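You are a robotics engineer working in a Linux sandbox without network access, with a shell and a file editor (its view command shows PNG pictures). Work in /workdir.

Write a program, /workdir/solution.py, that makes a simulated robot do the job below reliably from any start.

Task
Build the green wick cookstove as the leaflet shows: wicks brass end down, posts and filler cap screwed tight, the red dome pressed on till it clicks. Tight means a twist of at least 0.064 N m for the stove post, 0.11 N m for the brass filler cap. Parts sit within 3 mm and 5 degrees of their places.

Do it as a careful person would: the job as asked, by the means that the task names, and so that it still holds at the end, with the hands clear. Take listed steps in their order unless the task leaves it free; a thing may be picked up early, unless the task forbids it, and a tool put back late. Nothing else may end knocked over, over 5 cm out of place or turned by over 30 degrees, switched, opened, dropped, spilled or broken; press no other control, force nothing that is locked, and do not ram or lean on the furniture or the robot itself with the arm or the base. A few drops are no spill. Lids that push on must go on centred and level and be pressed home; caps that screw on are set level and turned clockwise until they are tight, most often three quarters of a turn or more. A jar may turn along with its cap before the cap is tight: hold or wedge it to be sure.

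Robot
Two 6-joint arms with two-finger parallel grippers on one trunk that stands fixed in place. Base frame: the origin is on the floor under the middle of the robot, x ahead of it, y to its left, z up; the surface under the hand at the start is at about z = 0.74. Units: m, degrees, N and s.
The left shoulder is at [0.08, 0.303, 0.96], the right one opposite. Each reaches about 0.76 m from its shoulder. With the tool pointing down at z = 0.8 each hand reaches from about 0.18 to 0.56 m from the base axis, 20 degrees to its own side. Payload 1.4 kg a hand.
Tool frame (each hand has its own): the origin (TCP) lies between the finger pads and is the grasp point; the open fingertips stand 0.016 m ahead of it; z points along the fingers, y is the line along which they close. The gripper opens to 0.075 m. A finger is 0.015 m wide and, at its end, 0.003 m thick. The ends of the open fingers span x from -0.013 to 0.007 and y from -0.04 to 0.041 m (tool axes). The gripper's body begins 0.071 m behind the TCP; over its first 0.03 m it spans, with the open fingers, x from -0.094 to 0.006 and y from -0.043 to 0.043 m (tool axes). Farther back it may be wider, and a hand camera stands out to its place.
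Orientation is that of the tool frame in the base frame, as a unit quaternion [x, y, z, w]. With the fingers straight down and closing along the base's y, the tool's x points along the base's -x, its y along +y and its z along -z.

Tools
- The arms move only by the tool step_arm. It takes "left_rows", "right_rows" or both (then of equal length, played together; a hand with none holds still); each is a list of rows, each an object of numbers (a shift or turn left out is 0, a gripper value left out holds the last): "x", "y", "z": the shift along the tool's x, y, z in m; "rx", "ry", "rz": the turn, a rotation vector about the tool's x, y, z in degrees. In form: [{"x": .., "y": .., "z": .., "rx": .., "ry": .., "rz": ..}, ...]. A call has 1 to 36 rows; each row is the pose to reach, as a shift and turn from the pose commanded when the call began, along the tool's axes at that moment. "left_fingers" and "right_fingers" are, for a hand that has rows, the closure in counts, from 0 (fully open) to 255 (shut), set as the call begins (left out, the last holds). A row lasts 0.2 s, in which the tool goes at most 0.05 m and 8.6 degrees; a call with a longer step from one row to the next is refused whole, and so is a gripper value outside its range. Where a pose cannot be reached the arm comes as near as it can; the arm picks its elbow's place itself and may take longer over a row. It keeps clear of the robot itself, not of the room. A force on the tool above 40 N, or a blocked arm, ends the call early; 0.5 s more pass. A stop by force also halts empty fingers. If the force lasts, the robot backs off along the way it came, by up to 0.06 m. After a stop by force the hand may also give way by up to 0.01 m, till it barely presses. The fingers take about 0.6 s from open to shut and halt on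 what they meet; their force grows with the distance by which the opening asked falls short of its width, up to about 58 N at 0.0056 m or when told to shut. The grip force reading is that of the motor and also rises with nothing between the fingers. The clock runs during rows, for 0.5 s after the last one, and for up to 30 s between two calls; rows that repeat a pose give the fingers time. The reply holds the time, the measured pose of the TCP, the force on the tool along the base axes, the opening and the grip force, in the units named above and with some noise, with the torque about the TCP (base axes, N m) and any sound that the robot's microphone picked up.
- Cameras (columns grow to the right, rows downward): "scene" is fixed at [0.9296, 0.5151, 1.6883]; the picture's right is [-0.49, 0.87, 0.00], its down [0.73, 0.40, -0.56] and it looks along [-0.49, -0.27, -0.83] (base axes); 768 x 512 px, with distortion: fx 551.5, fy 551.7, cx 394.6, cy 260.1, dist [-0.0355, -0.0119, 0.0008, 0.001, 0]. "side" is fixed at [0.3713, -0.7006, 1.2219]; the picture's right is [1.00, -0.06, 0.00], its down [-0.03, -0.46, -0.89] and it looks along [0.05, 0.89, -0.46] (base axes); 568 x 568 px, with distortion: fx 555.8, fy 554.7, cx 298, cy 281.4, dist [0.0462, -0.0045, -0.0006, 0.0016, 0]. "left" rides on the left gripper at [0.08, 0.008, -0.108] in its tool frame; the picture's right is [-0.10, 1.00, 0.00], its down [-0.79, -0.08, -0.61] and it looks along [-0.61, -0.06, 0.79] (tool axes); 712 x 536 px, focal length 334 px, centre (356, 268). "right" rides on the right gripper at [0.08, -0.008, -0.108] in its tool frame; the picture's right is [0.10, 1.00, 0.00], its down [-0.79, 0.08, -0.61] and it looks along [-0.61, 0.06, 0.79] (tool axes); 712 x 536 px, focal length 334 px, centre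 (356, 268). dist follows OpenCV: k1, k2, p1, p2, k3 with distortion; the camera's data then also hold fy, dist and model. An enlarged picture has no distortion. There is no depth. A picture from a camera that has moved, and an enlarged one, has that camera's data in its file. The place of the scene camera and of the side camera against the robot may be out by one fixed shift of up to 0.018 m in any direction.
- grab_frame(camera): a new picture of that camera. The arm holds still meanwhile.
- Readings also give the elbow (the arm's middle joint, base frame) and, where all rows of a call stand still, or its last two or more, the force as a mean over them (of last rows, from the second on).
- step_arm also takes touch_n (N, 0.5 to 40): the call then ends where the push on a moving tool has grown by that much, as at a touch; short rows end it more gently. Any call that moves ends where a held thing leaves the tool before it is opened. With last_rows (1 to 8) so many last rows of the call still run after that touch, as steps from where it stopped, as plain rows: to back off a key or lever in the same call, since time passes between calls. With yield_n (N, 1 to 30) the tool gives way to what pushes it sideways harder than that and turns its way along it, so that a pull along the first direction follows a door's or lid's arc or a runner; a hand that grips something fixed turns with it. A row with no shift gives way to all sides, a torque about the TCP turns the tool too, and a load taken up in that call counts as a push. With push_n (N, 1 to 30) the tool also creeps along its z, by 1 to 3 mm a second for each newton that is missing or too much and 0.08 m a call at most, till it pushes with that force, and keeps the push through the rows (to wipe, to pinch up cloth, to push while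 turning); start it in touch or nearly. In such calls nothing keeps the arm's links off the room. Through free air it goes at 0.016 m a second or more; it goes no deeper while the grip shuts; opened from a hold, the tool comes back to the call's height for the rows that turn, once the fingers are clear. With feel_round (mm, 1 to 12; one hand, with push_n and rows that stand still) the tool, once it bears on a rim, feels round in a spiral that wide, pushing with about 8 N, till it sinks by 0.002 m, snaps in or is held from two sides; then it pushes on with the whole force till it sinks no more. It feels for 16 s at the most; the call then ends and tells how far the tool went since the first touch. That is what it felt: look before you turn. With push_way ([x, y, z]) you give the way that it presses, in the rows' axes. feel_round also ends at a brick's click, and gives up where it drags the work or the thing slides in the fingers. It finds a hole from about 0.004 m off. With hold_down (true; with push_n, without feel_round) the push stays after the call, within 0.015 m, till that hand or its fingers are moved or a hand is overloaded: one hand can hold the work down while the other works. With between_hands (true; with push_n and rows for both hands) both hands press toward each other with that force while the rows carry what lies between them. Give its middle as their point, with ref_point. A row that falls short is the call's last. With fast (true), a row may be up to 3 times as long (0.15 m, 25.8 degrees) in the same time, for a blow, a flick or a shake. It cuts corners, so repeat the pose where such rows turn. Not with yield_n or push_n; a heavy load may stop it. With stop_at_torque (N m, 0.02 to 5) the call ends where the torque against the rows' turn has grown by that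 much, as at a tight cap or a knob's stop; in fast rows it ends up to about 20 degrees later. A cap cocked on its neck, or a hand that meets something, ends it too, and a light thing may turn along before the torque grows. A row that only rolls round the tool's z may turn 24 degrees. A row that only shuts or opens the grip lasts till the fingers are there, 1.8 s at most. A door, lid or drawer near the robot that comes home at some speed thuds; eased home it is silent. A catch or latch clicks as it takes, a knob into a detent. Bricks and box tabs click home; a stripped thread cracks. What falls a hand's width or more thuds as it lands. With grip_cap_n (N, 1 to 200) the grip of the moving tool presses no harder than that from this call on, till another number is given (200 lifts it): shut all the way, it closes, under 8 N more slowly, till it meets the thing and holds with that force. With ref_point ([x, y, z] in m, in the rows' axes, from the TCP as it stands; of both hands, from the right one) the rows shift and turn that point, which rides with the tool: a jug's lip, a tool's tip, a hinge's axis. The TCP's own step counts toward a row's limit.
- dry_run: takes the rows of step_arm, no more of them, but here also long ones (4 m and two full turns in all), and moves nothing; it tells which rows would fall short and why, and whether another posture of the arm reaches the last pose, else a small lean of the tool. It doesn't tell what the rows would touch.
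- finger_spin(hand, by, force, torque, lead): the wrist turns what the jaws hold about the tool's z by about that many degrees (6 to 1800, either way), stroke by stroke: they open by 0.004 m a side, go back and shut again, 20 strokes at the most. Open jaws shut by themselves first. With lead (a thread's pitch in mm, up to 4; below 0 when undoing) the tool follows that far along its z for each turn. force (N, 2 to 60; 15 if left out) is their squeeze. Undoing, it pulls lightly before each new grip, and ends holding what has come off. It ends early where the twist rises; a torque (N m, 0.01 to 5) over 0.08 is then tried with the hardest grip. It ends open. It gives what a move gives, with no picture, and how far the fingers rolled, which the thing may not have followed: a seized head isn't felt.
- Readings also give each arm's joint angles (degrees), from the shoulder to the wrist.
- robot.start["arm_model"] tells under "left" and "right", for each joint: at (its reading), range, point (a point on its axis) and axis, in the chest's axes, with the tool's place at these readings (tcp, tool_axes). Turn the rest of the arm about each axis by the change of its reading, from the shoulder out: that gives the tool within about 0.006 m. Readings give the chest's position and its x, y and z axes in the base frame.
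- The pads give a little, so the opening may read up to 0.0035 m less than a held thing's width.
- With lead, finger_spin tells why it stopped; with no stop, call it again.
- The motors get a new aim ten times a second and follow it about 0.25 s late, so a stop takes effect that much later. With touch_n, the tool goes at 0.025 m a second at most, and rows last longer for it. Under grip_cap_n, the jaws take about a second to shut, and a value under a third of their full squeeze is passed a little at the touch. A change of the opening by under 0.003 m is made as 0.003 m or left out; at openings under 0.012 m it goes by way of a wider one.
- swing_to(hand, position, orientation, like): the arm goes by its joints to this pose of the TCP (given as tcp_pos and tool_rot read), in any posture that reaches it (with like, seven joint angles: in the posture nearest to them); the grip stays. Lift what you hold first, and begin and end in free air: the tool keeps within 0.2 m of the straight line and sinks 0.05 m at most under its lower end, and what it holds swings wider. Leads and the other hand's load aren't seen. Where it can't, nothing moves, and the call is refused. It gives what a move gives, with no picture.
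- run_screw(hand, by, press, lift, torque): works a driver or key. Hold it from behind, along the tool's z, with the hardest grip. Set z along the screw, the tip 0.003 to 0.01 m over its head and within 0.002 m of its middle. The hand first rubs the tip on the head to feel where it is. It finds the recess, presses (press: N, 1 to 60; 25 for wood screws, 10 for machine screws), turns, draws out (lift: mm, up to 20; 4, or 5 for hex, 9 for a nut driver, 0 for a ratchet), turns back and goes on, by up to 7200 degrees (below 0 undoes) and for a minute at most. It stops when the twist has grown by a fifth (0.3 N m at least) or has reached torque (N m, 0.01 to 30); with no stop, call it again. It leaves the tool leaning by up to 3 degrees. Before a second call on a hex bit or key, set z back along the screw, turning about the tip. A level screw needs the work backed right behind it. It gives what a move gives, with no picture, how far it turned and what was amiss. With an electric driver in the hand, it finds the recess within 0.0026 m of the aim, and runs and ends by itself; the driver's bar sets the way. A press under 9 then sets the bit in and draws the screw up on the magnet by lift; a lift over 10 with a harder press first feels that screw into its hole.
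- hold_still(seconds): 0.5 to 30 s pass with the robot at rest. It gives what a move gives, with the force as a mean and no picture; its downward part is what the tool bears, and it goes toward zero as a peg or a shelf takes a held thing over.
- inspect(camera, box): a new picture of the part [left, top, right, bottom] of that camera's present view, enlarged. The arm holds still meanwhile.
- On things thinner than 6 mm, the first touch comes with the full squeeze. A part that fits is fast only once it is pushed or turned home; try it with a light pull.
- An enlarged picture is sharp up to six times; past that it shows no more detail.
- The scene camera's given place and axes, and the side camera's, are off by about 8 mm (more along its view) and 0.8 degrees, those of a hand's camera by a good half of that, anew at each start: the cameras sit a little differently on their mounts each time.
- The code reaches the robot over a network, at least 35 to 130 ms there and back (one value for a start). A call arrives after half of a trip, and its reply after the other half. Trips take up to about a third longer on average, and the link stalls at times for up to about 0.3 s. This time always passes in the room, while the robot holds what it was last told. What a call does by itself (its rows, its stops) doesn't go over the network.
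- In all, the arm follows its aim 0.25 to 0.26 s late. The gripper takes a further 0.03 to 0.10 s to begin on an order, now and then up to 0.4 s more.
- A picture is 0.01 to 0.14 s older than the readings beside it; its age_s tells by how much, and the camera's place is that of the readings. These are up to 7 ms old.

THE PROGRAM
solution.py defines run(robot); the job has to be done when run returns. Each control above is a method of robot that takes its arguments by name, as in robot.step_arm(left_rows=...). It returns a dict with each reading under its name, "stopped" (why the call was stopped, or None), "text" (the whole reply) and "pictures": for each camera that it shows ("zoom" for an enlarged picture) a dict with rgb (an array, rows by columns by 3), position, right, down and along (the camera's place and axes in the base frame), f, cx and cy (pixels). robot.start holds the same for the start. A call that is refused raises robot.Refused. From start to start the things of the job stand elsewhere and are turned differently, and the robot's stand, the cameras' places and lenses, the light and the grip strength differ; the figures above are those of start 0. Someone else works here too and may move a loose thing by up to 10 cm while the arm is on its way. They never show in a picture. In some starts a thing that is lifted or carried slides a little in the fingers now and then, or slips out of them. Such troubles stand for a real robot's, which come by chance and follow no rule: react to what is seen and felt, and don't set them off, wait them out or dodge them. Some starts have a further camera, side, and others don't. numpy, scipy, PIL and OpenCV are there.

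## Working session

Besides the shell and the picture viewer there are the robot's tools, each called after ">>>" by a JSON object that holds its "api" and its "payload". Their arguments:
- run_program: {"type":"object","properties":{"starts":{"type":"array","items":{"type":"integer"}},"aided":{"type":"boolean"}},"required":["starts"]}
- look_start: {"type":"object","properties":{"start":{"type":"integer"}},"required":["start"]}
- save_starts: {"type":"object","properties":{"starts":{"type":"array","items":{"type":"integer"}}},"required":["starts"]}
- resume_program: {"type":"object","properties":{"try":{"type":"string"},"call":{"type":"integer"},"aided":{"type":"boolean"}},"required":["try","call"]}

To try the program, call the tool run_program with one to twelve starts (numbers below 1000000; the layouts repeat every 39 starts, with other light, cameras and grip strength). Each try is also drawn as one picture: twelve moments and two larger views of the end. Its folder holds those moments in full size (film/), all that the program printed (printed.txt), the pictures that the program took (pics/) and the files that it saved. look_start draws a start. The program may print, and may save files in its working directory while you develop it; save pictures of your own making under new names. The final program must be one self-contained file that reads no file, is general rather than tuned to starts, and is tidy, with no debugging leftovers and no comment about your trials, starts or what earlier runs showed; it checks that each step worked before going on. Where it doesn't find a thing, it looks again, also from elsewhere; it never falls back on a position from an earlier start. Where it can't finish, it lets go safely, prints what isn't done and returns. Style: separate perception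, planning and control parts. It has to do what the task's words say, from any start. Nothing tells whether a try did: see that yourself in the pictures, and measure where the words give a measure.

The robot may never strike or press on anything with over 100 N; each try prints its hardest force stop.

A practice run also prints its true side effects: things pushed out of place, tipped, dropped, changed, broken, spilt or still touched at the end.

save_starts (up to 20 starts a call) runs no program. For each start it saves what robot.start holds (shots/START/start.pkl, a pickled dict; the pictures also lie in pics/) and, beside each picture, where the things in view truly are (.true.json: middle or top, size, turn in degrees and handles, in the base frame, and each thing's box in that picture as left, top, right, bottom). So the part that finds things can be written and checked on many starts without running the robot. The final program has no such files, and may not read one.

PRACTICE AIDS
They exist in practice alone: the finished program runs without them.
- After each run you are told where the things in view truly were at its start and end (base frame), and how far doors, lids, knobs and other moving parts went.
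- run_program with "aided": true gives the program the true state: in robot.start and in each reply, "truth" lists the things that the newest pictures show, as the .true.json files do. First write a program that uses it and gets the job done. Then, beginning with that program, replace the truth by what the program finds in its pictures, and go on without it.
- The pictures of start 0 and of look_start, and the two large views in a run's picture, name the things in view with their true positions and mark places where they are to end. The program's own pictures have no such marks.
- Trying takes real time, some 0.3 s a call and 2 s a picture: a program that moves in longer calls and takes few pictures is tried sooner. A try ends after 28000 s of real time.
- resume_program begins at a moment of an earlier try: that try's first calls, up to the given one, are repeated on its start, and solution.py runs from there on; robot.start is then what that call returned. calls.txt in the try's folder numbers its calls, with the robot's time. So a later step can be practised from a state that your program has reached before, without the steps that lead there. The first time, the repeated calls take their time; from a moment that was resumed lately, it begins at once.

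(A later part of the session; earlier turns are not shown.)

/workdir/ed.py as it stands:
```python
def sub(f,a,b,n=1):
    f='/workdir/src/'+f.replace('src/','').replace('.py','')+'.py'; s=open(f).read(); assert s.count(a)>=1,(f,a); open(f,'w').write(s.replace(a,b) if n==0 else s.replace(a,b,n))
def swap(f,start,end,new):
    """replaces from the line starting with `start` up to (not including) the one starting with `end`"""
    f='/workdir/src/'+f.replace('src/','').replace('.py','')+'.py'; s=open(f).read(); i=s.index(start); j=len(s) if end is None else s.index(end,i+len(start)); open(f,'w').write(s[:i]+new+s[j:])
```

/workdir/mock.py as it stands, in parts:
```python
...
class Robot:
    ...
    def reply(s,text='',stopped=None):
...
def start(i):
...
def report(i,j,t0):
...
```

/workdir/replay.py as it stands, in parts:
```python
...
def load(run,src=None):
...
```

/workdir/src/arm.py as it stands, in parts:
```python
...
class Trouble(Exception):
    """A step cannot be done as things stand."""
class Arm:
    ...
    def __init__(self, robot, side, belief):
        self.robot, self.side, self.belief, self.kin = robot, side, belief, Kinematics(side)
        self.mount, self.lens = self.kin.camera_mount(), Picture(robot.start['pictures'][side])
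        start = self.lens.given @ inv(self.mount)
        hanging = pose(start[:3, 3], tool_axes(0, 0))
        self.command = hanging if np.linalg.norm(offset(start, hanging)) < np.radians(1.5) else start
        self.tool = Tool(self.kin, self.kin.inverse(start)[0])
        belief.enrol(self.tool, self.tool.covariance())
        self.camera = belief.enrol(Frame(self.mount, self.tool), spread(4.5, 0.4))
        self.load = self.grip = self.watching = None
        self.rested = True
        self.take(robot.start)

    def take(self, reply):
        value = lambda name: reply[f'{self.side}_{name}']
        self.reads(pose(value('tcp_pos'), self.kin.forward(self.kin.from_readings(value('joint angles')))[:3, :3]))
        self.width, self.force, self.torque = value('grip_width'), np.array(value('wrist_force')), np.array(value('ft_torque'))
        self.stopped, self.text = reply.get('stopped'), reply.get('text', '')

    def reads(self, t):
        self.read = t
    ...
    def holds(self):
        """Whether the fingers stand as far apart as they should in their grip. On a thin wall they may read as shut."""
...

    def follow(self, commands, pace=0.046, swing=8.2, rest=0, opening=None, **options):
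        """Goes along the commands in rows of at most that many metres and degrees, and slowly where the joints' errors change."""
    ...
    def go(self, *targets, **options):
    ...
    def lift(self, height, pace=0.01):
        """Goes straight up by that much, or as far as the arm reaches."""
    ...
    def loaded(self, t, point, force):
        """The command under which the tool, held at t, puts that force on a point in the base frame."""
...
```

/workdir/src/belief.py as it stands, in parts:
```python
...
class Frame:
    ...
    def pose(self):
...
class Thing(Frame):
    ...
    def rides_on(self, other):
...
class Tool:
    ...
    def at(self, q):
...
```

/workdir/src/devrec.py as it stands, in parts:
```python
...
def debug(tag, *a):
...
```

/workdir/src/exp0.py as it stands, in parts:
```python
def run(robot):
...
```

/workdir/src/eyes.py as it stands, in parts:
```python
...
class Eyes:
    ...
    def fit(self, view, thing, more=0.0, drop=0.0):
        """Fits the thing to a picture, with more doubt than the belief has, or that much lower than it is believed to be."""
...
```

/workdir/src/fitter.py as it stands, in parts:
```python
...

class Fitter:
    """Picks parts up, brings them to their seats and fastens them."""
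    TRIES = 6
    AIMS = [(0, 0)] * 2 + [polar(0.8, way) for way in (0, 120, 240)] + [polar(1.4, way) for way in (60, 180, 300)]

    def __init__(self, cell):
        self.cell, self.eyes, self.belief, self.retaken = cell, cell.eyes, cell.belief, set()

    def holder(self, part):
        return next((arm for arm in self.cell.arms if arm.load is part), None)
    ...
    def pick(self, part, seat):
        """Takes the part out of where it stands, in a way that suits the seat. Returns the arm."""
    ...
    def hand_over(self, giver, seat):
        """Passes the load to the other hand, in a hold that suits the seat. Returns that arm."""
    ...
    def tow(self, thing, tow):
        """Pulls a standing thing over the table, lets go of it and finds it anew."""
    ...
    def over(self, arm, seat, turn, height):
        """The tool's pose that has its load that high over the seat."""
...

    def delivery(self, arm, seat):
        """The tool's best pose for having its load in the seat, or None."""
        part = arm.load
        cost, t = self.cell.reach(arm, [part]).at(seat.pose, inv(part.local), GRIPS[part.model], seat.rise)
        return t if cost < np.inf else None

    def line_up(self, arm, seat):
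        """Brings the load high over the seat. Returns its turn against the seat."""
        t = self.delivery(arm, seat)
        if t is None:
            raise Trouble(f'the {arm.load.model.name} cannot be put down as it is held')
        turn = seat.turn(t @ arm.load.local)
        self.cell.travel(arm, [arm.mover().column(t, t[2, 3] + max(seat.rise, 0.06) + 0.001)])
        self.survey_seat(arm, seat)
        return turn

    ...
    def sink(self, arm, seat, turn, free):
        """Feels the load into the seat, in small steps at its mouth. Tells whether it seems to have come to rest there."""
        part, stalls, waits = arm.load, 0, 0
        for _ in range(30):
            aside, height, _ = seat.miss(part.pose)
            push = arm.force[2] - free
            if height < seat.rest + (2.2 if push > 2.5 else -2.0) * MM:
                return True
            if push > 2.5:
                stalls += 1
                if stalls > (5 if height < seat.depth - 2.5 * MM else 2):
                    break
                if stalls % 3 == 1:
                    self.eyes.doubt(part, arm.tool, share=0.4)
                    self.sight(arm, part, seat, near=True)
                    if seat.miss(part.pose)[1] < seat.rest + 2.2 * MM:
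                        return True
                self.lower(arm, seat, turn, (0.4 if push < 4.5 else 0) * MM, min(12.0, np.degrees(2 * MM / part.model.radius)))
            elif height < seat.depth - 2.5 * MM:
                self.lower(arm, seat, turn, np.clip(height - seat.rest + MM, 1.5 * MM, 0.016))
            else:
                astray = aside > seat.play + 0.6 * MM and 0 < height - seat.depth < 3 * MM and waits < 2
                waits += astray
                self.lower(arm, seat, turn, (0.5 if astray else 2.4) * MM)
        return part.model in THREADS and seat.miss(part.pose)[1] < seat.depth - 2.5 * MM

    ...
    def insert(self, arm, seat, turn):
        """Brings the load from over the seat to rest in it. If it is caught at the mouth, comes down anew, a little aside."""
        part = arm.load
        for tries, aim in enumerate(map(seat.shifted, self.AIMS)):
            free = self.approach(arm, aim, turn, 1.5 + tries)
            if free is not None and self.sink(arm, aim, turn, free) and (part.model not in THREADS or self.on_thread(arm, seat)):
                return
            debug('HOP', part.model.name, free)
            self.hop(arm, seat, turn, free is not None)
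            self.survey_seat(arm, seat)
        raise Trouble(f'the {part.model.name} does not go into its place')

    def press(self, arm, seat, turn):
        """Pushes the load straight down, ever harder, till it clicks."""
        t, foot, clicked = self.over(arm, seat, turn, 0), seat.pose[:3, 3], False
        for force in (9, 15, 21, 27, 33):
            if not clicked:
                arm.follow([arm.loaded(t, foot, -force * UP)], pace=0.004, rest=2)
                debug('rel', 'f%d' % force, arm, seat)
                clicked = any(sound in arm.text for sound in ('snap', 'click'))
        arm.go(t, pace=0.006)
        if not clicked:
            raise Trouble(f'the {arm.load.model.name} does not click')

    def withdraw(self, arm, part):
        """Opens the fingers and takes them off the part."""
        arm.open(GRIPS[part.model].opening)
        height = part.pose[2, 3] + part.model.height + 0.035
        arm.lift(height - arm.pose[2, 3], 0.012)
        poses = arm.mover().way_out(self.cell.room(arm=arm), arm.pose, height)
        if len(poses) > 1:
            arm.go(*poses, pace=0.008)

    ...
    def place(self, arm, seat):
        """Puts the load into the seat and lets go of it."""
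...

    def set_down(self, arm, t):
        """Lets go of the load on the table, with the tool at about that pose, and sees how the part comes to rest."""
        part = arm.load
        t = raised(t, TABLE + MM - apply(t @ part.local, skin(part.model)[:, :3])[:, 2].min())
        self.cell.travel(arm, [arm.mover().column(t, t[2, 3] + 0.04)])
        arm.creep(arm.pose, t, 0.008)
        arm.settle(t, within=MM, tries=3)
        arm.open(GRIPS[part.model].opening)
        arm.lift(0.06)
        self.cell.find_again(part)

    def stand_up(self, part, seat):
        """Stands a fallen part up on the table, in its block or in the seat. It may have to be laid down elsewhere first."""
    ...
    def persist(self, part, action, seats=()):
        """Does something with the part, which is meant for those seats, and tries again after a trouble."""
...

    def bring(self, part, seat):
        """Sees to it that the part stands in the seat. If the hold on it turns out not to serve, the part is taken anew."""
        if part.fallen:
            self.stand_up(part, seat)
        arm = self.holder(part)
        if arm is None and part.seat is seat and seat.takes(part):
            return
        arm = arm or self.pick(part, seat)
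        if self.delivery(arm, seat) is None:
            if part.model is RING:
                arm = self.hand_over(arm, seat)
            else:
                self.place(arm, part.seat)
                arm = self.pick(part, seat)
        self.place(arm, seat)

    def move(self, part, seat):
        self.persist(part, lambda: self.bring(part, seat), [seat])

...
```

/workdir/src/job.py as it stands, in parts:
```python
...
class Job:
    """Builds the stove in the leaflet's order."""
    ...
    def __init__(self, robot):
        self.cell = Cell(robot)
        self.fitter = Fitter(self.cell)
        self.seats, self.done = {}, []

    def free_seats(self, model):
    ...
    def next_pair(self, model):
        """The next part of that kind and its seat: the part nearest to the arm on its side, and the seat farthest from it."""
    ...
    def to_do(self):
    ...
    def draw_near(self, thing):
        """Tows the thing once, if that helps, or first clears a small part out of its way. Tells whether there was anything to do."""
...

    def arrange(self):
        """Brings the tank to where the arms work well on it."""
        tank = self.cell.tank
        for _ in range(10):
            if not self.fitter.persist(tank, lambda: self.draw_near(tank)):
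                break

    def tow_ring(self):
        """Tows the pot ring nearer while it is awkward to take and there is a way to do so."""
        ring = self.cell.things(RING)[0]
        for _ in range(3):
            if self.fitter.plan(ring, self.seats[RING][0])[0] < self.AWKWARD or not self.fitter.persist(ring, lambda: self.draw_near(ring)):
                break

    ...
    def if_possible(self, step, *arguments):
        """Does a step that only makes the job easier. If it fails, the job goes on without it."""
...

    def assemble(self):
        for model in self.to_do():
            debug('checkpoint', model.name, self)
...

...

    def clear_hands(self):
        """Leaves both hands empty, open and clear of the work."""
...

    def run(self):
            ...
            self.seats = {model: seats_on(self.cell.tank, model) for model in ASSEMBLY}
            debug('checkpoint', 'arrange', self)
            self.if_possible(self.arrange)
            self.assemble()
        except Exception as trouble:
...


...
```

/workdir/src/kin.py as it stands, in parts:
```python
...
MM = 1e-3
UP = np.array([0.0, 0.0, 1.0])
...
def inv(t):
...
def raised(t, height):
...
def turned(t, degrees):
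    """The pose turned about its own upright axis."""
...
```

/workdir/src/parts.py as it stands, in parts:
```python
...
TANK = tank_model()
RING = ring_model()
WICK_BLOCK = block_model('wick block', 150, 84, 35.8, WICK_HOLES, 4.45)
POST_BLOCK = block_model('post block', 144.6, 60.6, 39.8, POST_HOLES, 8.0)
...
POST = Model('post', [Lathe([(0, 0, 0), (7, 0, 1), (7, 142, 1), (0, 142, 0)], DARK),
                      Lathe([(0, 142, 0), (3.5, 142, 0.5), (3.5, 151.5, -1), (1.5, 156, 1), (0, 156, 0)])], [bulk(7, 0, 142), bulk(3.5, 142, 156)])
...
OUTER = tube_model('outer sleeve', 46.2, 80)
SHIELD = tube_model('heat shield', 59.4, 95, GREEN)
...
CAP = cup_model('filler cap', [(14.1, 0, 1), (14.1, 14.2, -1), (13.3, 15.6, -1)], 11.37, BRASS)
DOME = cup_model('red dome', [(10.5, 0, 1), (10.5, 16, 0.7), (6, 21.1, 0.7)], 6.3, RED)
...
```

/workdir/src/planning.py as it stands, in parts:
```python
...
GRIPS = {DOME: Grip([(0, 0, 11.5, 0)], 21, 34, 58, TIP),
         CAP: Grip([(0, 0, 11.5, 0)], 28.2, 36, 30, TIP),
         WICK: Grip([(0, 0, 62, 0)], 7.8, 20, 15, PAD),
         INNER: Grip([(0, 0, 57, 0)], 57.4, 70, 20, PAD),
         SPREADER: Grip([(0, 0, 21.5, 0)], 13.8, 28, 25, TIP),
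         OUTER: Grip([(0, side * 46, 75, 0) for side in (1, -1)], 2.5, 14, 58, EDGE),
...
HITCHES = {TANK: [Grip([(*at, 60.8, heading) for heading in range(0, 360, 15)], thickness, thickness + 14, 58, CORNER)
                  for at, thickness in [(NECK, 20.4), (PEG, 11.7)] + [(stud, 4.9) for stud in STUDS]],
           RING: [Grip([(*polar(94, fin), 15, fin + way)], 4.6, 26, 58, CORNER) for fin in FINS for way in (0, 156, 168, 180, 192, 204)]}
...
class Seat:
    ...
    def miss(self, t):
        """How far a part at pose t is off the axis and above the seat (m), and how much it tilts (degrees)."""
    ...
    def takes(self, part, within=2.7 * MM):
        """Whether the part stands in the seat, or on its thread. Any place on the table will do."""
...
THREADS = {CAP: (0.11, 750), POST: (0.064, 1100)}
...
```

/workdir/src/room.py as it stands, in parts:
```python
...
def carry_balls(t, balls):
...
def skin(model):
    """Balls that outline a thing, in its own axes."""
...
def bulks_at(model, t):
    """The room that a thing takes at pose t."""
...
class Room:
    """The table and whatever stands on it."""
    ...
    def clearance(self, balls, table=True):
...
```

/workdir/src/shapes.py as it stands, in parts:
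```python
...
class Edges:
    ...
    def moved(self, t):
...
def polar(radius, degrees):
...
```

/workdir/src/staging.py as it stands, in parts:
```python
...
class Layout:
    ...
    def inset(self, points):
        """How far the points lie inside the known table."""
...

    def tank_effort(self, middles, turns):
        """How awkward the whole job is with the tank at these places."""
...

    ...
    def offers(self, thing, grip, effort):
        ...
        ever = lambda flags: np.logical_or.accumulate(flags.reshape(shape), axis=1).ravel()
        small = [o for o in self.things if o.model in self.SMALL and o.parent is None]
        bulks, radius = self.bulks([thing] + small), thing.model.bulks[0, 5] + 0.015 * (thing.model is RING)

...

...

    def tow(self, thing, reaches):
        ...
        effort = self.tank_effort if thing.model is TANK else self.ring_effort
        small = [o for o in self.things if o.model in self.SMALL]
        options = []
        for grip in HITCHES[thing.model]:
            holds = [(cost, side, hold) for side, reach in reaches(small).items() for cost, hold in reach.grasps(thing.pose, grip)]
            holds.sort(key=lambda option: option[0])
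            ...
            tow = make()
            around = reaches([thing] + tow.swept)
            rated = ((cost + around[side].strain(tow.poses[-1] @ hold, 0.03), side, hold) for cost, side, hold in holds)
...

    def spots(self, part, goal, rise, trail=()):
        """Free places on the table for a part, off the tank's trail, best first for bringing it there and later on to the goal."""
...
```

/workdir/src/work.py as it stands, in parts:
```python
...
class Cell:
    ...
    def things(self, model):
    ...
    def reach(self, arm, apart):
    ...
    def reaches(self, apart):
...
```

```bash
cd /workdir && cat src/eyes.py
```

```text
from finding import *

ROAM = (np.array([0.15, -0.6]), np.array([0.92, 0.88]))
STANDING = spread([6, 6, 0.5], [0.1, 0.1, 3])
LYING = spread(4, [8, 8, 0.1])
HELD = spread([1.0, 1.5, 1.0], [1.5, 2.5, 1.5])


def leeway(frame):
    """How much a thing may have moved without notice: on the table, in the fingers or in its seat. Or an arm, as it pressed."""
    if isinstance(frame, Tool):
        return np.diag(np.r_[np.zeros(6), frame.PASSING ** 2, np.zeros(3)])
    if frame.fallen:
        return LYING / 9
    if frame.parent is None:
        return spread([2, 2, 0.02], [0.01, 0.01, 1.2])
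    if isinstance(frame.parent, Tool):
        about = carry(inv(frame.local))
        return about @ HELD @ about.T
    return spread(1, [1, 1, 0.6])


def cube(middle, half):
    return middle + half * np.r_[np.eye(3), -np.eye(3)]


def fit_floor(t, model):
    """The error that stays in any fit: a little every way, and more along the line of sight."""
    ray = inv(t)[:3, 3]
    return spread(0.05, 0.04) + block_diag(np.outer(ray, ray) * (0.06 * MM / max(model.radius, model.height / 2)) ** 2, np.zeros((3, 3)))


def take_picture(robot, camera, box=None):
    """The camera's picture, or that part of it enlarged."""
    if box is None:
        return Picture(robot.grab_frame(camera=camera)['pictures'][camera])
    return Picture(robot.inspect(camera=camera, box=[int(v) for v in box])['pictures']['zoom'])


def hand_screen(arm):
    return hand_solids(round(arm.width / MM)), arm.pose


def arm_screen(arm):
    """An arm up to its fingers, as it hides things from any camera but its own."""
    joints = arm.kin.frames(arm.tool.q)[0]
    links = np.concatenate([np.linspace(a, b, 7) for a, b in zip(joints[1:4], joints[2:5])])
    return [Balls(np.r_[carry_balls(arm.pose, BODY_BALLS), np.c_[links, np.full(len(links), 0.045)]] + [0, 0, 0, 0.005])], np.eye(4)


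class FixedCamera:
    """A camera that stands in the room. It only serves to see one thing against another."""

    def __init__(self, robot, name, belief):
        self.robot, self.name, self.belief, self.lens = robot, name, belief, Picture(robot.start['pictures'][name])
        self.camera = belief.enrol(Frame(self.lens.given), spread(14, 0.8))

    def picture(self, box):
        self.belief.loosen(self.camera, spread(0.7, 0))
        return take_picture(self.robot, self.name, box)


class Eyes:
    """Takes pictures, finds things in them and keeps the belief up to date. A source of pictures is an arm or a fixed camera."""

    def __init__(self, belief, arms):
        self.belief, self.arms, self.things = belief, arms, []

    def add(self, model, local, covariance, parent=None):
        thing = self.belief.enrol(Thing(model, local, parent), covariance)
        self.things.append(thing)
        return thing

    def doubt(self, *frames, share=1.0):
        """Allows for that share of the leeway of these things or tools."""
        for frame in filter(None, frames):
            self.belief.loosen(frame, share ** 2 * leeway(frame))

    def view(self, source, points=None):
        """A picture from that source, enlarged round those points if they are given."""
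        box, lens = None, source.lens
        if points is not None:
            pixels = np.clip(lens.pixels(apply(inv(source.camera.pose), points)), 0, lens.size)
            low, high = pixels.min(axis=0) - 10, pixels.max(axis=0) + 10
            half = lens.size / 2 * max(1 / 5, *((high - low) / lens.size))
            if half[0] < 0.4 * lens.size[0]:
                middle = np.clip((low + high) / 2, half, lens.size - half)
                box = np.r_[middle - half, middle + half]
        picture = source.picture(box)
        back = inv(source.camera.pose)
        bodies = [hand_screen(arm) for arm in self.arms if arm is source or apply(back @ arm.pose, (0, 0, -0.05))[2] > 0.12]
        bodies += [arm_screen(arm) for arm in self.arms if arm is not source]
        return View(picture, source.camera.pose, [(solids, back @ t) for solids, t in bodies], source.camera)

    def shows(self, source, eye, points, part):
        """Whether a fair share of these points of the part would show to that source, were it at the eye."""
        bodies = [(o.model.solids, o.pose) for o in self.things if o is not part]
        bodies += [screen(arm) for arm in self.arms if arm is not source for screen in (hand_screen, arm_screen)]
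        return np.mean(hidden_by(bodies, eye, points)) < 0.6

    def screens(self, view, model, t, apart=()):
        """The bodies that may hide a thing at pose t, in the camera's axes."""
        back = inv(view.camera)
        spot = lambda m, p: (apply(back @ p, m.middle), np.hypot(m.radius, m.height / 2))
        middle, size = spot(model, t)

        def in_line(other):
            at, reach = spot(other.model, other.pose)
            share = np.clip(at @ middle / (middle @ middle), 0, 1)
            return np.linalg.norm(at - share * middle) < reach + share * size

        return view.screens + [(o.model.solids, back @ o.pose) for o in self.things if o not in apart and in_line(o)]

    def fit(self, view, thing, more=0.0, drop=0.0):
        """Fits the thing to a picture, with more doubt than the belief has, or that much lower than it is believed to be."""
        covariance, t = self.belief.relative(thing, view.frame)[1] + more + spread(0.3, 0.1), raised(thing.pose, -drop)
        return match(view.picture, thing.model.solids, inv(view.camera) @ t, covariance, self.screens(view, thing.model, t, [thing]))

    def follow_slide(self, views, thing):
        """Allows for a held thing having slid down in the fingers, if its ends show better there."""
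        trials = {drop: [self.fit(view, thing, drop=drop) for view in views] for drop in np.arange(0, 0.03, 0.007)}
        gain = lambda drop: np.nansum([fit.ends - first.ends for fit, first in zip(trials[drop], trials[0]) if fit.good and first.count > 20])
        drop = max(trials, key=gain)
        if gain(drop) > 0.3:
            debug('SLID', thing.model.name, np.array([gain(drop) for drop in trials]))
            thing.correct(offset(thing.pose, raised(thing.pose, -drop)))
            self.belief.loosen(thing, spread([0, 0, 5], 0))

    def observe(self, views, thing, widely=False):
        """Measures the thing in pictures just taken, if need be farther round its place. Returns the best fit."""
        fits = [self.fit(view, thing) for view in views]
        best = max(fits, key=lambda fit: fit.score)
        if widely and best.score < 0.7:
            wide, view = max(((self.fit(view, thing, 16 * leeway(thing) + spread(2, 0.3)), view) for view in views), key=lambda pair: pair[0].score)
            if wide.score > max(GOOD_FIT, best.score) + 0.1:
                debug('WIDE', thing.model.name, round(best.score, 2))
                debug('observe', thing, view, wide)
                self.doubt(thing, share=4)
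                self.doubt(view.frame.parent)
                self.belief.sight(view.frame, thing, wide, fit_floor(wide.pose, thing.model))
                best, views = wide, [other for other in views if other is not view]
                fits = [self.fit(other, thing) for other in views]
        for view, fit in zip(views, fits):
            debug('observe', thing, view, fit)
            if fit.good:
                self.belief.sight(view.frame, thing, fit, fit_floor(fit.pose, thing.model))
        return best

    def look(self, sources, things, points=None, widely=(), carried=None):
        """Measures the things in a picture from each source, enlarging those points or else the things. Returns their best fits."""
        points = np.concatenate([outline(thing) for thing in things]) if points is None else points
        views, fits = [self.view(source, points) for source in sources], {}
        for thing in things:
            if thing is carried:
                self.follow_slide(views, thing)
            fits[thing] = self.observe(views, thing, thing in widely)
        return fits

    def observe_fingers(self, view, arm):
        """Measures where the camera sits on the hand from the outline of the wide open fingers."""
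        t, covariance = self.belief.relative(arm.tool, arm.camera)
        fit = match(view.picture, finger_outlines(arm.OPEN), t, covariance + spread(0.5, 0.2))
        debug('fingers', None, view, fit)
        if fit.score > 0.7:
            self.belief.sight(arm.camera, arm.tool, fit, spread(0.4, 0.5))
        return fit.score > 0.7

    def appraise(self, view, model, t, covariance, apart=()):
        """The score and the base frame pose of the best fit near t, with the thing's turn worked out. If the thing is known
        already, apart lists it and the parts that ride on it."""
        riders = [solid.shifted(o.local[:3, 3] / MM) for o in apart[1:] for solid in o.model.solids] if apart else stock_solids(model)
        body, details = (model.body, model.details + riders) if model.details else (model.body + riders, [])
        if apart and t[:3, 0] @ apart[0].pose[:3, 0] < 0:
            t = turned(t, 180)
        others = self.screens(view, model, t, apart)
        fit = match(view.picture, body, inv(view.camera) @ t, covariance, others)
        if details and fit.score > 0.3:
            turns = best_turns(view.picture, details, fit.pose, range(0, 360 if model is TANK else 120, 3), others + [(body, fit.pose)])
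            fit = max((match(view.picture, body + details, turned(fit.pose, turn), spread(2, [0.5, 0.5, 2]), others) for turn in turns[:2]),
                      key=lambda f: f.score)
        return fit.score * min(1.0, fit.count / 14), view.camera @ fit.pose

    def search(self, views, model, low=ROAM[0], high=ROAM[1], apart=(), covariance=spread([5, 5, 3], [0.5, 0.5, 3])):
        """Where on the table the pictures show such a thing, or None. Places that other things take are passed over."""
        taken = Room(bulks_at(o.model, o.pose) for o in self.things if o not in apart)
        core = skin(model) * [0.7, 0.7, 1, 1]
        offers = sorted(((likeness, t, view) for view in views for likeness, t in propose(view, MARKS[model], low, high)
                         if likeness > 0.15 and taken.clearance(carry_balls(t, core), table=False) > 0), key=lambda offer: -offer[0])
        rated = [(score * likeness ** 0.5, score, t) for likeness, start, view in offers[:5]
                 for score, t in [self.appraise(view, model, start, covariance, apart)]]
        debug('search', model, offers[:5], rated)
        merit, score, t = max(rated, key=lambda r: r[0], default=(0, 0, None))
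        return standing(t) if score > GOOD_FIT and merit > 0.3 else None

    def search_dropped(self, view, part, low, high):
        """The poses at which the picture may show a dropped part, on the table or on another thing, the likeliest first."""
        model, others = part.model, [o for o in self.things if o is not part]
        taken, bodies, rated = Room(bulks_at(o.model, o.pose) for o in others), [(o.model.solids, o.pose) for o in others], []
        for level in LEVELS:
            for likeness, base in propose(view, FALLEN_MARKS[model], low, high, 12, level * MM):
                t = base if model in MARKS else tipped(model, base[:3, 3], bearing(base[:3, 0]))
                axis = apply(t, np.linspace(0.2, 1.8, 9)[:, None] * model.middle)
                if (likeness > 0.08 and taken.clearance(np.r_[base[:3, 3] - 0.003 * UP, 0][None]) <= 0 < taken.clearance(np.c_[axis, np.zeros(9)])
                        and np.mean(hidden_by(bodies, view.camera[:3, 3], axis)) < 0.6):
                    fit = match(view.picture, model.solids, inv(view.camera) @ t, spread(4, [3, 3, 0.1]), self.screens(view, model, t, [part]))
                    if fit.score > FAIR_FIT and fit.count > 8:
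                        rated.append((fit.score * likeness ** 0.5, t))
        debug('dropped', model.name, [(round(m, 2), t[:3, 3]) for m, t in sorted(rated, key=lambda offer: -offer[0])])
        return [t for merit, t in sorted(rated, key=lambda offer: -offer[0]) if merit > 0.33]

    def make_out(self, arm, part):
        """Tells from a close look how a dropped part rests: upright, upside down, or on its side and which way round. Tells whether it showed."""
        model, middle = part.model, apply(part.pose, part.model.middle)
        view, spot = self.view(arm, cube(middle, model.height / 2 + 0.02)), np.r_[middle[:2], outline(part)[:, 2].min()]
        ways = range(0, 360, 30) if model in MARKS else bearing(part.pose[:3, 2]) + np.array([0, 180])
        options = [(tipped(model, spot, way), LYING, 0.0) for way in ways]
        options += [(tipped(model, spot, 0, tilt), STANDING, favour) for tilt, favour in ((0, 0.05), (180, 0.25)) if model in MARKS]
        fits = [(fit.score + np.nan_to_num(fit.ends) / 3 + favour, fit, t, doubt) for t, doubt, favour in options for fit in
                [match(view.picture, model.solids, inv(view.camera) @ t, doubt + spread(3, 0), self.screens(view, model, t, [part]))]]
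        _, fit, t, doubt = max(fits, key=lambda option: option[0])
        debug('MADE OUT', model.name, np.array([option[0] for option in fits]))
        self.belief.reset(part, t, None, 2 * doubt)
        debug('observe', part, view, fit)
        if fit.score > GOOD_FIT:
            self.belief.sight(view.frame, part, fit, fit_floor(fit.pose, model))
        return fit.score > GOOD_FIT
```

```bash
cd /workdir && cat > e200.py <<'E'
from ed import *
sub('fitter','''class Fitter:
    """Picks''','''class Misheld(Trouble):
    """A part cannot be put in its seat as it sits in the fingers."""


class Fitter:
    """Picks''')
swap('fitter','    def delivery(self, arm, seat):','    def line_up(','''    def delivery(self, arm, seat):
        """The tool's best pose for having its load in the seat, or None. If need be, the fingertips may graze what the seat is on."""
        part = arm.load
        for graze in (0, 2.5 * MM + seat.rest * (part.model in THREADS)):
            cost, t = self.cell.reach(arm, [part]).at(raised(seat.pose, graze), inv(part.local), GRIPS[part.model], seat.rise - graze)
            if cost < np.inf:
                return raised(t, -graze)
        return None

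''')
sub('fitter',"raise Trouble(f'the {arm.load.model.name} cannot be put down as it is held')","raise Misheld(f'the {arm.load.model.name} cannot be put down as it is held')")
sub('fitter',"raise Trouble(f'the {part.model.name} does not go into its place')","raise Misheld(f'the {part.model.name} does not go into its place')")
swap('fitter','    def press(self, arm, seat, turn):','    def withdraw(','''    def press(self, arm, seat, turn):
        """Pushes the load straight down, ever harder, till it has clicked."""
        t, foot = self.over(arm, seat, turn, 0), seat.pose[:3, 3]
        for force in (9, 15, 21, 27, 33):
            if not arm.clicked:
                arm.follow([arm.loaded(t, foot, -force * UP)], pace=0.004, rest=2)
                debug('rel', 'f%d' % force, arm, seat)
        arm.go(t, pace=0.006)
        if not arm.clicked:
            raise Misheld(f'the {arm.load.model.name} does not click')

''')
sub('fitter','''        part = arm.load
        for tries, aim in enumerate(map(seat.shifted, self.AIMS)):
            free =''','''        part = arm.load
        for tries, aim in enumerate(map(seat.shifted, self.AIMS)):
            arm.clicked = False
            free =''')
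sub('arm','''        self.rested = True
''','''        self.rested, self.clicked = True, False
''')
sub('arm','''reply.get('stopped'), reply.get('text', '')
''','''reply.get('stopped'), reply.get('text', '')
        self.clicked = self.clicked or 'snap' in self.text or 'click' in self.text
''')
sub('fitter','''    def set_down(self, arm, t):''','''    def put_back(self, arm):
        """Puts the load where it was taken from, or else on a free spot of the table."""
        part = arm.load
        arm.lift(0.03)
        seats = [part.seat, part.home] + self.cell.layout.spots(part, part.pose, 0.03)
        self.place(arm, next((seat for seat in seats if seat and self.delivery(arm, seat) is not None), part.seat))

    def set_down(self, arm, t):''')
swap('fitter','    def bring(self, part, seat):','    def move(self','''    def bring(self, part, seat):
        """Sees to it that the part stands in the seat. If the hold on it turns out not to serve, the part is put back."""
        if part.fallen:
            self.stand_up(part, seat)
        arm = self.holder(part)
        if arm is None and part.seat is seat and seat.takes(part):
            return
        arm = arm or self.pick(part, seat)
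        if part.model is RING and self.delivery(arm, seat) is None:
            arm = self.hand_over(arm, seat)
        try:
            self.place(arm, seat)
        except Misheld:
            self.put_back(arm)
            raise

''')
sub('staging','''        small = [o for o in self.things if o.model in self.SMALL]
        options = []
        for grip in HITCHES[thing.model]:
''','''        riders, options = [o for o in self.things if o.parent is thing], []
        for grip in HITCHES[thing.model]:
            if any(np.linalg.norm(o.local[:2, 3] / MM - grip.spots[0][:2]) < 10 for o in riders):
                continue
''')
sub('staging','reaches(small).items()','reaches(self.strays()).items()')
sub('staging','around = reaches([thing] + tow.swept)','around = reaches([thing] + riders + tow.swept)')
sub('staging','''        small = [o for o in self.things if o.model in self.SMALL and o.parent is None]
''','''        small = self.strays()
''')
sub('staging','''    def tank_effort(''','''    def strays(self):
        """The small parts that stand on the table."""
        return [o for o in self.things if o.model in self.SMALL and o.parent is None]

    def tank_effort(''')
sub('job','''        self.seats, self.done = {}, []
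''','''        self.seats, self.done, self.arranged = {}, [], None
''')
swap('job','    def arrange(self):','    def tow_ring(','''    def arrange(self):
        """Brings the tank to where the arms work well on it, unless it still stands where it was last brought."""
        tank = self.cell.tank
        if self.arranged is not None and np.linalg.norm(tank.pose[:2, 3] - self.arranged) < 0.02:
            return
        try:
            for _ in range(10):
                if not self.fitter.persist(tank, lambda: self.draw_near(tank)):
                    break
        finally:
            self.arranged = tank.pose[:2, 3].copy()

''')
swap('job','    def assemble(self):','    def clear_hands(','''    def install(self, part, seat):
        """Makes the part's way to its seat as easy as may be, and fits it."""
        self.if_possible(self.arrange)
        if part.model in (POST, RING):
            self.if_possible(self.tow_ring)
        if part.seat is not seat and not part.fallen:
            self.if_possible(self.fetch, part, seat)
        self.fitter.fit(part, seat)

    def assemble(self):
        """Installs one part after another. What fails is done once more from the beginning, as things then stand."""
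        for model in self.to_do():
            debug('checkpoint', model.name, self)
            part, seat = self.next_pair(model)
            try:
                self.install(part, seat)
            except Trouble:
                debug('TROUBLE', 'ANEW')
                self.clear_hands()
                self.install(part, seat)
            self.done.append(part)
            debug('truth', model.name)

    def set_aside(self, arm):
        """Puts down what the hand still holds: where it was taken from, or on a free spot of the table."""
        part = arm.load
        for seat in [part.seat] + self.cell.layout.spots(part, part.pose, 0.03):
            with suppress(Trouble):
                if arm.load is part:
                    self.fitter.place(arm, seat)

''')
sub('job','''            debug('checkpoint', 'arrange', self)
            self.if_possible(self.arrange)
''','')
E
python e200.py && python build.py && python lint.py; cat mockall.sh; grep -n "def reset" -A14 src/belief.py;  grep -n "def attach" -A14 src/belief.py
```

```text
2709 solution.py
unused in edges {'eye'}
unused in hides {'eye'}
unused in ring_effort {'turns'}
2710 lines; >140: 16 >150: 0
[]
export OMP_NUM_THREADS=1 OPENBLAS_NUM_THREADS=1
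echo "$@" | tr ' ' '\n' | xargs -P2 -I{} sh -c 'python mock.py {} > /tmp/mk_{}.txt 2>&1'
for i in "$@"; do sed 's/Not done.*//' /tmp/mk_$i.txt | tail -8; done
151:    def reset(self, frame, local, parent, covariance):
152-        """Forgets all that was known of the frame."""
153-        self.covariance[frame.slot] = 0
154-        self.covariance[:, frame.slot] = 0
155-        self.loosen(frame, covariance)
156-        frame.local, frame.parent = local, parent
144:    def attach(self, frame, parent):
145-        """The frame stays where it is and rides on that parent from now on."""
146-        rates = self.rates(frame, parent)
147-        self.covariance[frame.slot] = rates @ self.covariance
148-        self.covariance[:, frame.slot] = self.covariance @ rates.T
149-        frame.local, frame.parent = frame.pose if parent is None else inv(parent.pose) @ frame.pose, parent
150-
151-    def reset(self, frame, local, parent, covariance):
152-        """Forgets all that was known of the frame."""
153-        self.covariance[frame.slot] = 0
154-        self.covariance[:, frame.slot] = 0
155-        self.loosen(frame, covariance)
156-        frame.local, frame.parent = local, parent
```

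```bash
cd /workdir && cat > e201.py <<'E'
from ed import *
swap('fitter','    def put_back(self, arm):','    def set_down(','''    def refuges(self, part):
        """Where a held part can be put aside: in the seat it came from or in its block, or else on the table."""
        seats = sorted(filter(None, (part.seat, part.home)), key=lambda seat: seat.parent is None)
        return seats + self.cell.layout.spots(part, part.pose, 0.03)

    def put_back(self, arm):
        arm.lift(0.03)
        seats = self.refuges(arm.load)
        self.place(arm, next((seat for seat in seats if self.delivery(arm, seat) is not None), seats[0]))

''')
sub('job','''        """Puts down what the hand still holds: where it was taken from, or on a free spot of the table."""
        part = arm.load
        for seat in [part.seat] + self.cell.layout.spots(part, part.pose, 0.03):
''','''        """Puts down what the hand still holds."""
        part = arm.load
        for seat in self.fitter.refuges(part):
''')
E
python e201.py && python build.py && cat > mv.py <<'E'
# mock with a thing moved by someone, and holds that sit deep: python mv.py SEED...
import sys
args=sys.argv[1:]; sys.argv=sys.argv[:1]+[a for a in args if a[0]=='-']
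from mock import *
ci,lu,tk=Fitter.close_in,Fitter.line_up,Fitter.take
G={}
def shove(f,thing):
    g=G['g']; c=f.cell; lay=c.layout
    for _ in range(300):
        d=g.uniform(.05,.1); t=pose(np.r_[polar(d,g.uniform(0,360)),0])@turned(thing.pose,g.uniform(-20,20))
        room=Room(bulks_at(o.model,o.pose) for o in c.eyes.things if not o.rides_on(thing) and not isinstance(o.parent,Tool))
        b=carry_balls(t,skin(thing.model))
        if room.clearance(b,table=False)>.012 and lay.inset(b[:,:2]).min()>-.01:
            G['moved']='%s (%.0f %.0f)->(%.0f %.0f) at part %d'%(thing.model.name,*thing.pose[:2,3]*1e3,*t[:2,3]*1e3,len(G['job'].done)); thing.local=t; thing.seat=None; return True
def close_in(f,arm,part,grip,hold):
    base=part.parent if isinstance(part.parent,Thing) else part
    if not G['moved'] and base.model is G['what'] and base.parent is None and base.model is not TANK and shove(f,base): raise Trouble('moved')
    return ci(f,arm,part,grip,hold)
def line_up(f,arm,seat):
    if not G['moved'] and G['what'] is TANK and seat.parent is f.cell.tank and len(G['job'].done)>=G['when'] and shove(f,f.cell.tank): raise Trouble('moved')
    return lu(f,arm,seat)
def take(f,arm,part,hold):
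    tk(f,arm,part,hold)
    if part.model in (DOME,CAP) and G['g'].random()<.5: part.local=inv(raised(inv(part.local),-G['g'].uniform(2.5,6.5)*MM))
Fitter.close_in,Fitter.line_up,Fitter.take=close_in,line_up,take
for i in [int(a) for a in args if a[0]!='-']:
    g=np.random.default_rng(i+5); t0=time.time(); j=start(i)
    G.update(g=g,job=j,moved='',what=[TANK,WICK_BLOCK,TANK,POST_BLOCK,TANK,RING,SHIELD,OUTER][i%8],when=g.integers(0,17))
    j.run(); print('MOVED',G['moved']); report(i,j,t0)
E
cat > mvall.sh <<'E'
export OMP_NUM_THREADS=1 OPENBLAS_NUM_THREADS=1
echo "$@" | tr ' ' '\n' | xargs -P2 -I{} sh -c 'python mv.py {} > /tmp/mv_{}.txt 2>&1'
for i in "$@"; do sed 's/Not done.*//' /tmp/mv_$i.txt | tail -9 | cut -c1-230; done
E
time sh mvall.sh 208 209 210 211 212 213 214 215
```

```text
2712 solution.py
MOVED tank (473 106)->(552 154) at part 2
208 (13) done 18 tank 478 102 -120 in 96 tow t23t23p23  stage scspr lean spL24/L24 caR16/L20 doR40 wi28 iL16 oL48/L20 poR24/L16/L40/R20 shL40 riR16/L40 twist 39/120 14/120 29/80 14/120 calls 838 pics 293 1186s cpu 78
      9 x HIT right -2.9 [0.467 0.008 0.801]
      2 x HIT left -2.4 [0.397 0.157 0.809]
      1 x TROUBLE moved
      1 x TROUBLE the wick cannot be put down as it is held
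MOVED wick block (525 426)->(586 486) at part 2
209 (14) done 18 tank 503 106 -166 in 78 tow t23t23t23p27  stage dcs lean doL20/L24/L32 caL16/L24 wi36 iL20 spL20 oL52/L24 poL36/R32/L24 shL44 riR32 twist 44/110 24/120 29/110 14/120 calls 800 pics 268 1168s cpu 76
      4 x HIT left -1.3 [0.597 0.367 0.748]
      6 x TROUBLE the red dome cannot be put down as it is held
      1 x TROUBLE ANEW
      1 x TROUBLE moved
MOVED tank (532 123)->(558 79) at part 14
210 (15) done 18 tank 418 40 121 in 140 tow t19t39  stage dcc lean doL16/R28 caR16/R16/L24 wi24 iL20 spL20 oL28 poL32/L20/R16 shL24 riR32 twist 34/75 34/110 14/120 14/120 calls 744 pics 259 1104s cpu 73
      7 x TROUBLE the red dome cannot be put down as it is held
      1 x TROUBLE the red dome slipped out of the fingers
      3 x HIT right -2.7 [ 0.45  -0.032  0.755]
      1 x TROUBLE moved
MOVED post block (486 -215)->(493 -157) at part 13
211 (16) done 18 tank 521 55 -77 in 82 tow t27p27p19  stage sdcp lean spL24/L24 doR20/R32 caL16/L24 wi28 iL24 oL44 poR20/R24/L36/R36/R20 shL36 riR32 twist 39/120 44/90 14/120 19/120 calls 800 pics 276 1175s cpu 64
      2 x HIT left -3.3 [0.453 0.206 0.75 ]
      1 x TROUBLE moved
MOVED tank (415 32)->(463 16) at part 12
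212 (17) done 18 tank 419 41 -58 in 150 tow t23t31  stage dc lean doR16/R12 caR16/R20 wi20 iL16 spR20 oL32 poL32/R20/R16 shL24 riR16 twist 14/30 14/120 14/120 14/120 calls 772 pics 268 1078s cpu 62
      3 x HIT right -2.6 [0.326 0.003 0.809]
      1 x TROUBLE moved
MOVED pot ring (580 -200)->(538 -143) at part 17
213 (18) done 18 tank 445 70 148 in 113 tow t15  stage sdc lean spL16/L16 doR24/R24 caL16/L12 wi20 iL16 oL24 poL36/L28/R16 shL24 riR28/R28 twist 14/55 24/120 14/120 14/120 calls 730 pics 263 1054s cpu 58
      1 x TROUBLE moved
MOVED heat shield (647 246)->(584 251) at part 16
214 (19) done 18 tank 447 59 -157 in 112 tow t23  stage s lean spL16/L20 doR16/R16 caL36 wi20 iL20 oL24 poR44/R20/R20 shL36/L28 riR24 twist 39/110 14/120 14/120 14/120 calls 695 pics 245 1011s cpu 58
      3 x HIT right -4.1 [ 0.369 -0.104  0.749]
      1 x TROUBLE the red dome cannot be put down as it is held
      3 x HIT left -2.8 [0.407 0.151 0.798]
      1 x TROUBLE moved
MOVED outer sleeve (474 501)->(506 447) at part 12
215 (20) done 18 tank 417 54 59 in 132 tow t23  stage sdc lean spR16/R20 doR16/L24/L24 caR16/R24 wi20 iL16 oL20/L20 poR36/R20/R16 shL24 riR28 twist 14/55 14/120 14/120 14/120 calls 776 pics 273 1091s cpu 60
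      3 x HIT right -4.5 [ 0.352 -0.111  0.749]
      3 x HIT left -4.4 [ 0.361 -0.103  0.75 ]
      1 x TROUBLE the red dome cannot be put down as it is held
      1 x TROUBLE moved
real	4m29.480s
user	8m42.491s
sys	0m3.222s
```

```bash
cd /workdir && cat > e202.py <<'E'
from ed import *
sub('fitter','''        for graze in (0, 2.5 * MM + seat.rest * (part.model in THREADS)):''','''        for graze in (0, 8 * MM if seat.parent is None else 2.5 * MM + seat.rest * (part.model in THREADS)):''')
sub('fitter','''        return part.model in THREADS and seat.miss(part.pose)[1] < seat.depth - 2.5 * MM''','''        return seat.parent is None or part.model in THREADS and seat.miss(part.pose)[1] < seat.depth - 2.5 * MM''')
E
python e202.py && python build.py && sh mvall.sh 209 210; head -c 900 runs/041_start230/calls.txt; ls runs/041_start230/pics | head -5; ls runs/041_start230/pics | wc -l; cat replay.py | head -40; df -h /workdir | tail -1; nproc
```

```text
2712 solution.py
MOVED wick block (525 426)->(586 486) at part 2
209 (14) done 18 tank 503 106 -166 in 78 tow t23t23t23p27  stage dcs lean doL20/L24/L24 caL16/L24 wi36 iL20 spL20 oL52/L24 poL36/R32/L24 shL44 riR32 twist 44/110 24/120 29/110 14/120 calls 792 pics 274 1162s cpu 68
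      7 x HIT left -4.6 [0.596 0.367 0.745]
      1 x TROUBLE the red dome cannot be put down as it is held
      1 x TROUBLE moved
MOVED tank (417 27)->(426 92) at part 14
210 (15) done 18 tank 426 92 179 in 148 tow t19  stage dc lean doL16/L20 caR16/R24 wi20 iL16 spL16 oL28 poL28/R16/L20/R20 shL20 riR24 twist 44/120 14/120 14/120 14/120 calls 695 pics 259 1029s cpu 61
      3 x HIT left -4.9 [0.439 0.292 0.75 ]
      2 x HIT right -1.0 [0.389 0.138 0.816]
      1 x TROUBLE moved
      1 x TROUBLE the post cannot be put down as it is held
1 1.0 s step_arm
2 1.1 s grab_frame
3 2.3 s step_arm
4 2.4 s grab_frame
5 4.8 s step_arm
6 6.0 s step_arm
7 6.1 s grab_frame
8 7.3 s step_arm
9 7.3 s grab_frame
10 9.6 s step_arm
11 9.6 s grab_frame
12 19.4 s step_arm
13 20.7 s step_arm
14 20.8 s grab_frame
15 23.6 s step_arm
16 25.0 s step_arm
17 25.1 s grab_frame
18 26.2 s step_arm
19 26.3 s grab_frame
20 27.9 s step_arm
21 29.2 s step_arm
22 29.3 s grab_frame
23 33.0 s step_arm
24 33.0 s inspect
25 33.5 s inspect
26 37.6 s step_arm
27 39.0 s step_arm
28 39.1 s grab_frame
29 40.8 s step_arm
30 42.1 s step_arm
31 42.2 s grab_frame
32 43.9 s step_arm
33 44.0 s grab_frame
34 45.7 s step_arm
35 47.1 s step_arm
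36 47.1 s grab_frame
37 70.6 s step_arm
38 70.7 s inspect
39 72.2 s step_arm
40 72.3 s inspect
41 73.2 s step_arm
42 74.0 s step_arm
43 74.8 s step_arm
44 77.0 s step_arm
45 78.4 s step_arm
46 78.4 s inspect
47 81.5 s step_arm
48 83.000_left.json
000_left.png
000_right.json
000_right.png
000_scene.json
596
# replay.py RUN : replays a logged run with its own program (RUN/solution.py) and dumps all Eyes.fit inputs to RUN/fits.pkl
import sys,os,glob,json,pickle,re,numpy as np
from PIL import Image
def load(run,src=None):
    run=os.path.abspath(run); os.makedirs('/tmp/rp',exist_ok=True); os.chdir('/tmp/rp')
    S=type(sys)('sol'); sys.modules['sol']=S
    exec(compile(open(src or run+'/solution.py').read(),src or run+'/solution.py','exec'),S.__dict__)
    log=[l for l in pickle.load(open(run+'/log.pkl','rb')) if l[0]!='note']; files={}
    for f in glob.glob(run+'/pics/*.json'):
        d=json.load(open(f)); files[(tuple(d['position']),tuple(d['along']),d['f'],d['cx'],d['age_s'])]=f.replace('.json','.png')
    class R:
        Refused=KeyboardInterrupt; n=0; last={}
        start=pickle.load(open('/workdir/shots/%s/start.pkl'%re.search(r'start(\d+)',run)[1],'rb')) if not os.path.exists(run+'/start.pkl') else pickle.load(open(run+'/start.pkl','rb'))
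        def __getattr__(s,name):
            def call(**kw):
                nm,k,r,p=log[s.n]; s.n+=1; assert nm==name,(s.n,nm,name)
                P={}
                for c,d in p.items():
                    f=files[(tuple(d['position']),tuple(d['along']),d['f'],d['cx'],d['age_s'])]
                    P[c]=dict(d,rgb=np.array(Image.open(f).convert('RGB'))); s.last[id(P[c]['rgb'])]=f
                return dict(r,pictures=P)
            return call
    return S,R()
if __name__=='__main__':
    run=os.path.abspath(sys.argv[1]); S,r=load(run); S.debug=lambda *a:None; D=[]
    models={id(m.solids):m.name for m in vars(S).values() if isinstance(m,S.Model)}; hs=S.hand_solids
    def hand(w): s=hs(w); models[id(s)]=w; return s
    S.hand_solids=hand; fit0=S.Eyes.fit
    def fit(e,view,thing,more=0.0):
        t,c=e.belief.relative(thing,view.frame); f=fit0(e,view,thing,more)
        D.append(dict(n=r.n,file=r.last[id(view.picture.rgb)],name=thing.model.name,t=t,cov=c+more+S.spread(.3,.1),held=isinstance(thing.parent,S.Tool),
             others=[(models[id(s)],p) for s,p in e.screens(view,thing.model,thing.pose,[thing])],fit=f.pose,score=f.score,count=f.count))
        return f
    S.Eyes.fit=fit
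    try: (S.test if hasattr(S,"test") else S.run)(r)
    except Exception as e: print('ended',repr(e)[:100])
    print(r.n,len(D)); pickle.dump(D,open(run+'/fits.pkl','wb'))
/dev/vda        252G   11G   72G  13% /
2
```

```bash
cd /workdir && mkdir -p bak/src_1620 && cp src/*.py bak/src_1620/ && python build.py devrec exp0
(nohup sh -c 'for i in 1 2 3 4 5 6; do sleep 120; top -b -n 2 -d 5 | tail -n +1 | grep -A6 "PID" | tail -7; done' > /tmp/top.log 2>&1 &)
```

```text
2867 solution.py
```

>>> {"api": "run_program", "payload": {"starts": [255,242]}}

```text
start 255: the program ran to its end; ended at 1750 s after 1365 calls; force stops 0; side effects: none; picture: runs/042_start255/film.png
truly, at the start (base frame, m): green stove tank middle [0.635, 0.1, 0.792], turned -90.0 degrees; stove wick middle [0.511, 0.395, 0.783], turned -85.0 degrees; stove wick middle [0.514, 0.359, 0.783], turned -85.0 degrees; stove wick middle [0.517, 0.323, 0.783], turned -85.0 degrees; stove wick middle [0.52, 0.287, 0.783], turned -85.0 degrees; stove wick middle [0.551, 0.398, 0.783], turned -85.0 degrees; stove wick middle [0.554, 0.362, 0.783], turned -85.0 degrees; stove wick middle [0.557, 0.326, 0.783], turned -85.0 degrees; stove wick middle [0.56, 0.29, 0.783], turned -85.0 degrees; inner burner sleeve middle [0.491, 0.521, 0.772], turned 60.0 degrees; outer burner sleeve middle [0.708, 0.456, 0.78], turned 164.0 degrees; green heat shield middle [0.732, 0.3, 0.787], turned -5.0 degrees; flame spreader middle [0.47, 0.107, 0.754], turned -87.0 degrees; black pot ring middle [0.773, -0.151, 0.752], turned 7.0 degrees; stove post middle [0.466, -0.102, 0.826], turned -94.0 degrees; stove post middle [0.463, -0.147, 0.826], turned -94.0 degrees
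truly, at the end (base frame, m): green stove tank middle [0.527, 0.137, 0.792], turned -109.0 degrees; stove wick middle [0.53, 0.1, 0.83], turned -130.0 degrees; stove wick middle [0.555, 0.112, 0.83], turned -109.0 degrees; stove wick middle [0.564, 0.139, 0.83], turned -109.0 degrees; stove wick middle [0.551, 0.164, 0.83], turned -99.0 degrees; stove wick middle [0.491, 0.135, 0.83], turned -129.0 degrees; stove wick middle [0.503, 0.108, 0.83], turned -98.0 degrees; stove wick middle [0.525, 0.173, 0.83], turned -109.0 degrees; stove wick middle [0.5, 0.161, 0.83], turned -99.0 degrees; inner burner sleeve middle [0.527, 0.137, 0.867], turned 11.0 degrees; outer burner sleeve middle [0.528, 0.137, 0.875], turned 123.0 degrees; green heat shield middle [0.527, 0.136, 0.882], turned -27.0 degrees; flame spreader middle [0.527, 0.137, 0.906], turned -77.0 degrees; black pot ring middle [0.527, 0.136, 0.95], turned 11.0 degrees; stove post middle [0.461, 0.079, 0.873], turned -79.0 degrees; stove post middle [0.611, 0.108, 0.873], turned -78.0 degrees

start 242: the program ran to its end; ended at 1558 s after 1179 calls; force stops 0; side effects: none; picture: runs/042_start242/film.png
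truly, at the start (base frame, m): green stove tank middle [0.643, 0.15, 0.792], turned -92.0 degrees; stove wick middle [0.472, 0.414, 0.783], turned -78.0 degrees; stove wick middle [0.479, 0.379, 0.783], turned -78.0 degrees; stove wick middle [0.486, 0.344, 0.783], turned -78.0 degrees; stove wick middle [0.493, 0.309, 0.783], turned -78.0 degrees; stove wick middle [0.511, 0.422, 0.783], turned -78.0 degrees; stove wick middle [0.518, 0.387, 0.783], turned -78.0 degrees; stove wick middle [0.525, 0.352, 0.783], turned -78.0 degrees; stove wick middle [0.533, 0.317, 0.783], turned -78.0 degrees; inner burner sleeve middle [0.612, 0.41, 0.772], turned 178.0 degrees; outer burner sleeve middle [0.679, 0.571, 0.78], turned -61.0 degrees; green heat shield middle [0.748, 0.382, 0.787], turned 15.0 degrees; flame spreader middle [0.458, 0.16, 0.754], turned 9.0 degrees; black pot ring middle [0.658, -0.131, 0.752], turned 90.0 degrees; stove post middle [0.467, -0.081, 0.826], turned -92.0 degrees; stove post middle [0.465, -0.126, 0.826], turned -92.0 degrees
truly, at the end (base frame, m): green stove tank middle [0.486, 0.073, 0.792], turned -66.0 degrees; stove wick middle [0.523, 0.073, 0.83], turned -116.0 degrees; stove wick middle [0.512, 0.047, 0.83], turned -116.0 degrees; stove wick middle [0.487, 0.037, 0.83], turned -118.0 degrees; stove wick middle [0.512, 0.099, 0.83], turned -116.0 degrees; stove wick middle [0.486, 0.11, 0.83], turned -115.0 degrees; stove wick middle [0.461, 0.047, 0.83], turned -103.0 degrees; stove wick middle [0.449, 0.073, 0.83], turned -126.0 degrees; stove wick middle [0.46, 0.098, 0.83], turned -116.0 degrees; inner burner sleeve middle [0.486, 0.073, 0.867], turned 142.0 degrees; outer burner sleeve middle [0.486, 0.074, 0.875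], turned -100.0 degrees; green heat shield middle [0.487, 0.072, 0.882], turned -1.0 degrees; flame spreader middle [0.487, 0.073, 0.906], turned 2.0 degrees; black pot ring middle [0.486, 0.075, 0.95], turned 54.0 degrees; stove post middle [0.477, -0.014, 0.873], turned -101.0 degrees; stove post middle [0.415, 0.125, 0.873], turned -66.0 degrees
```

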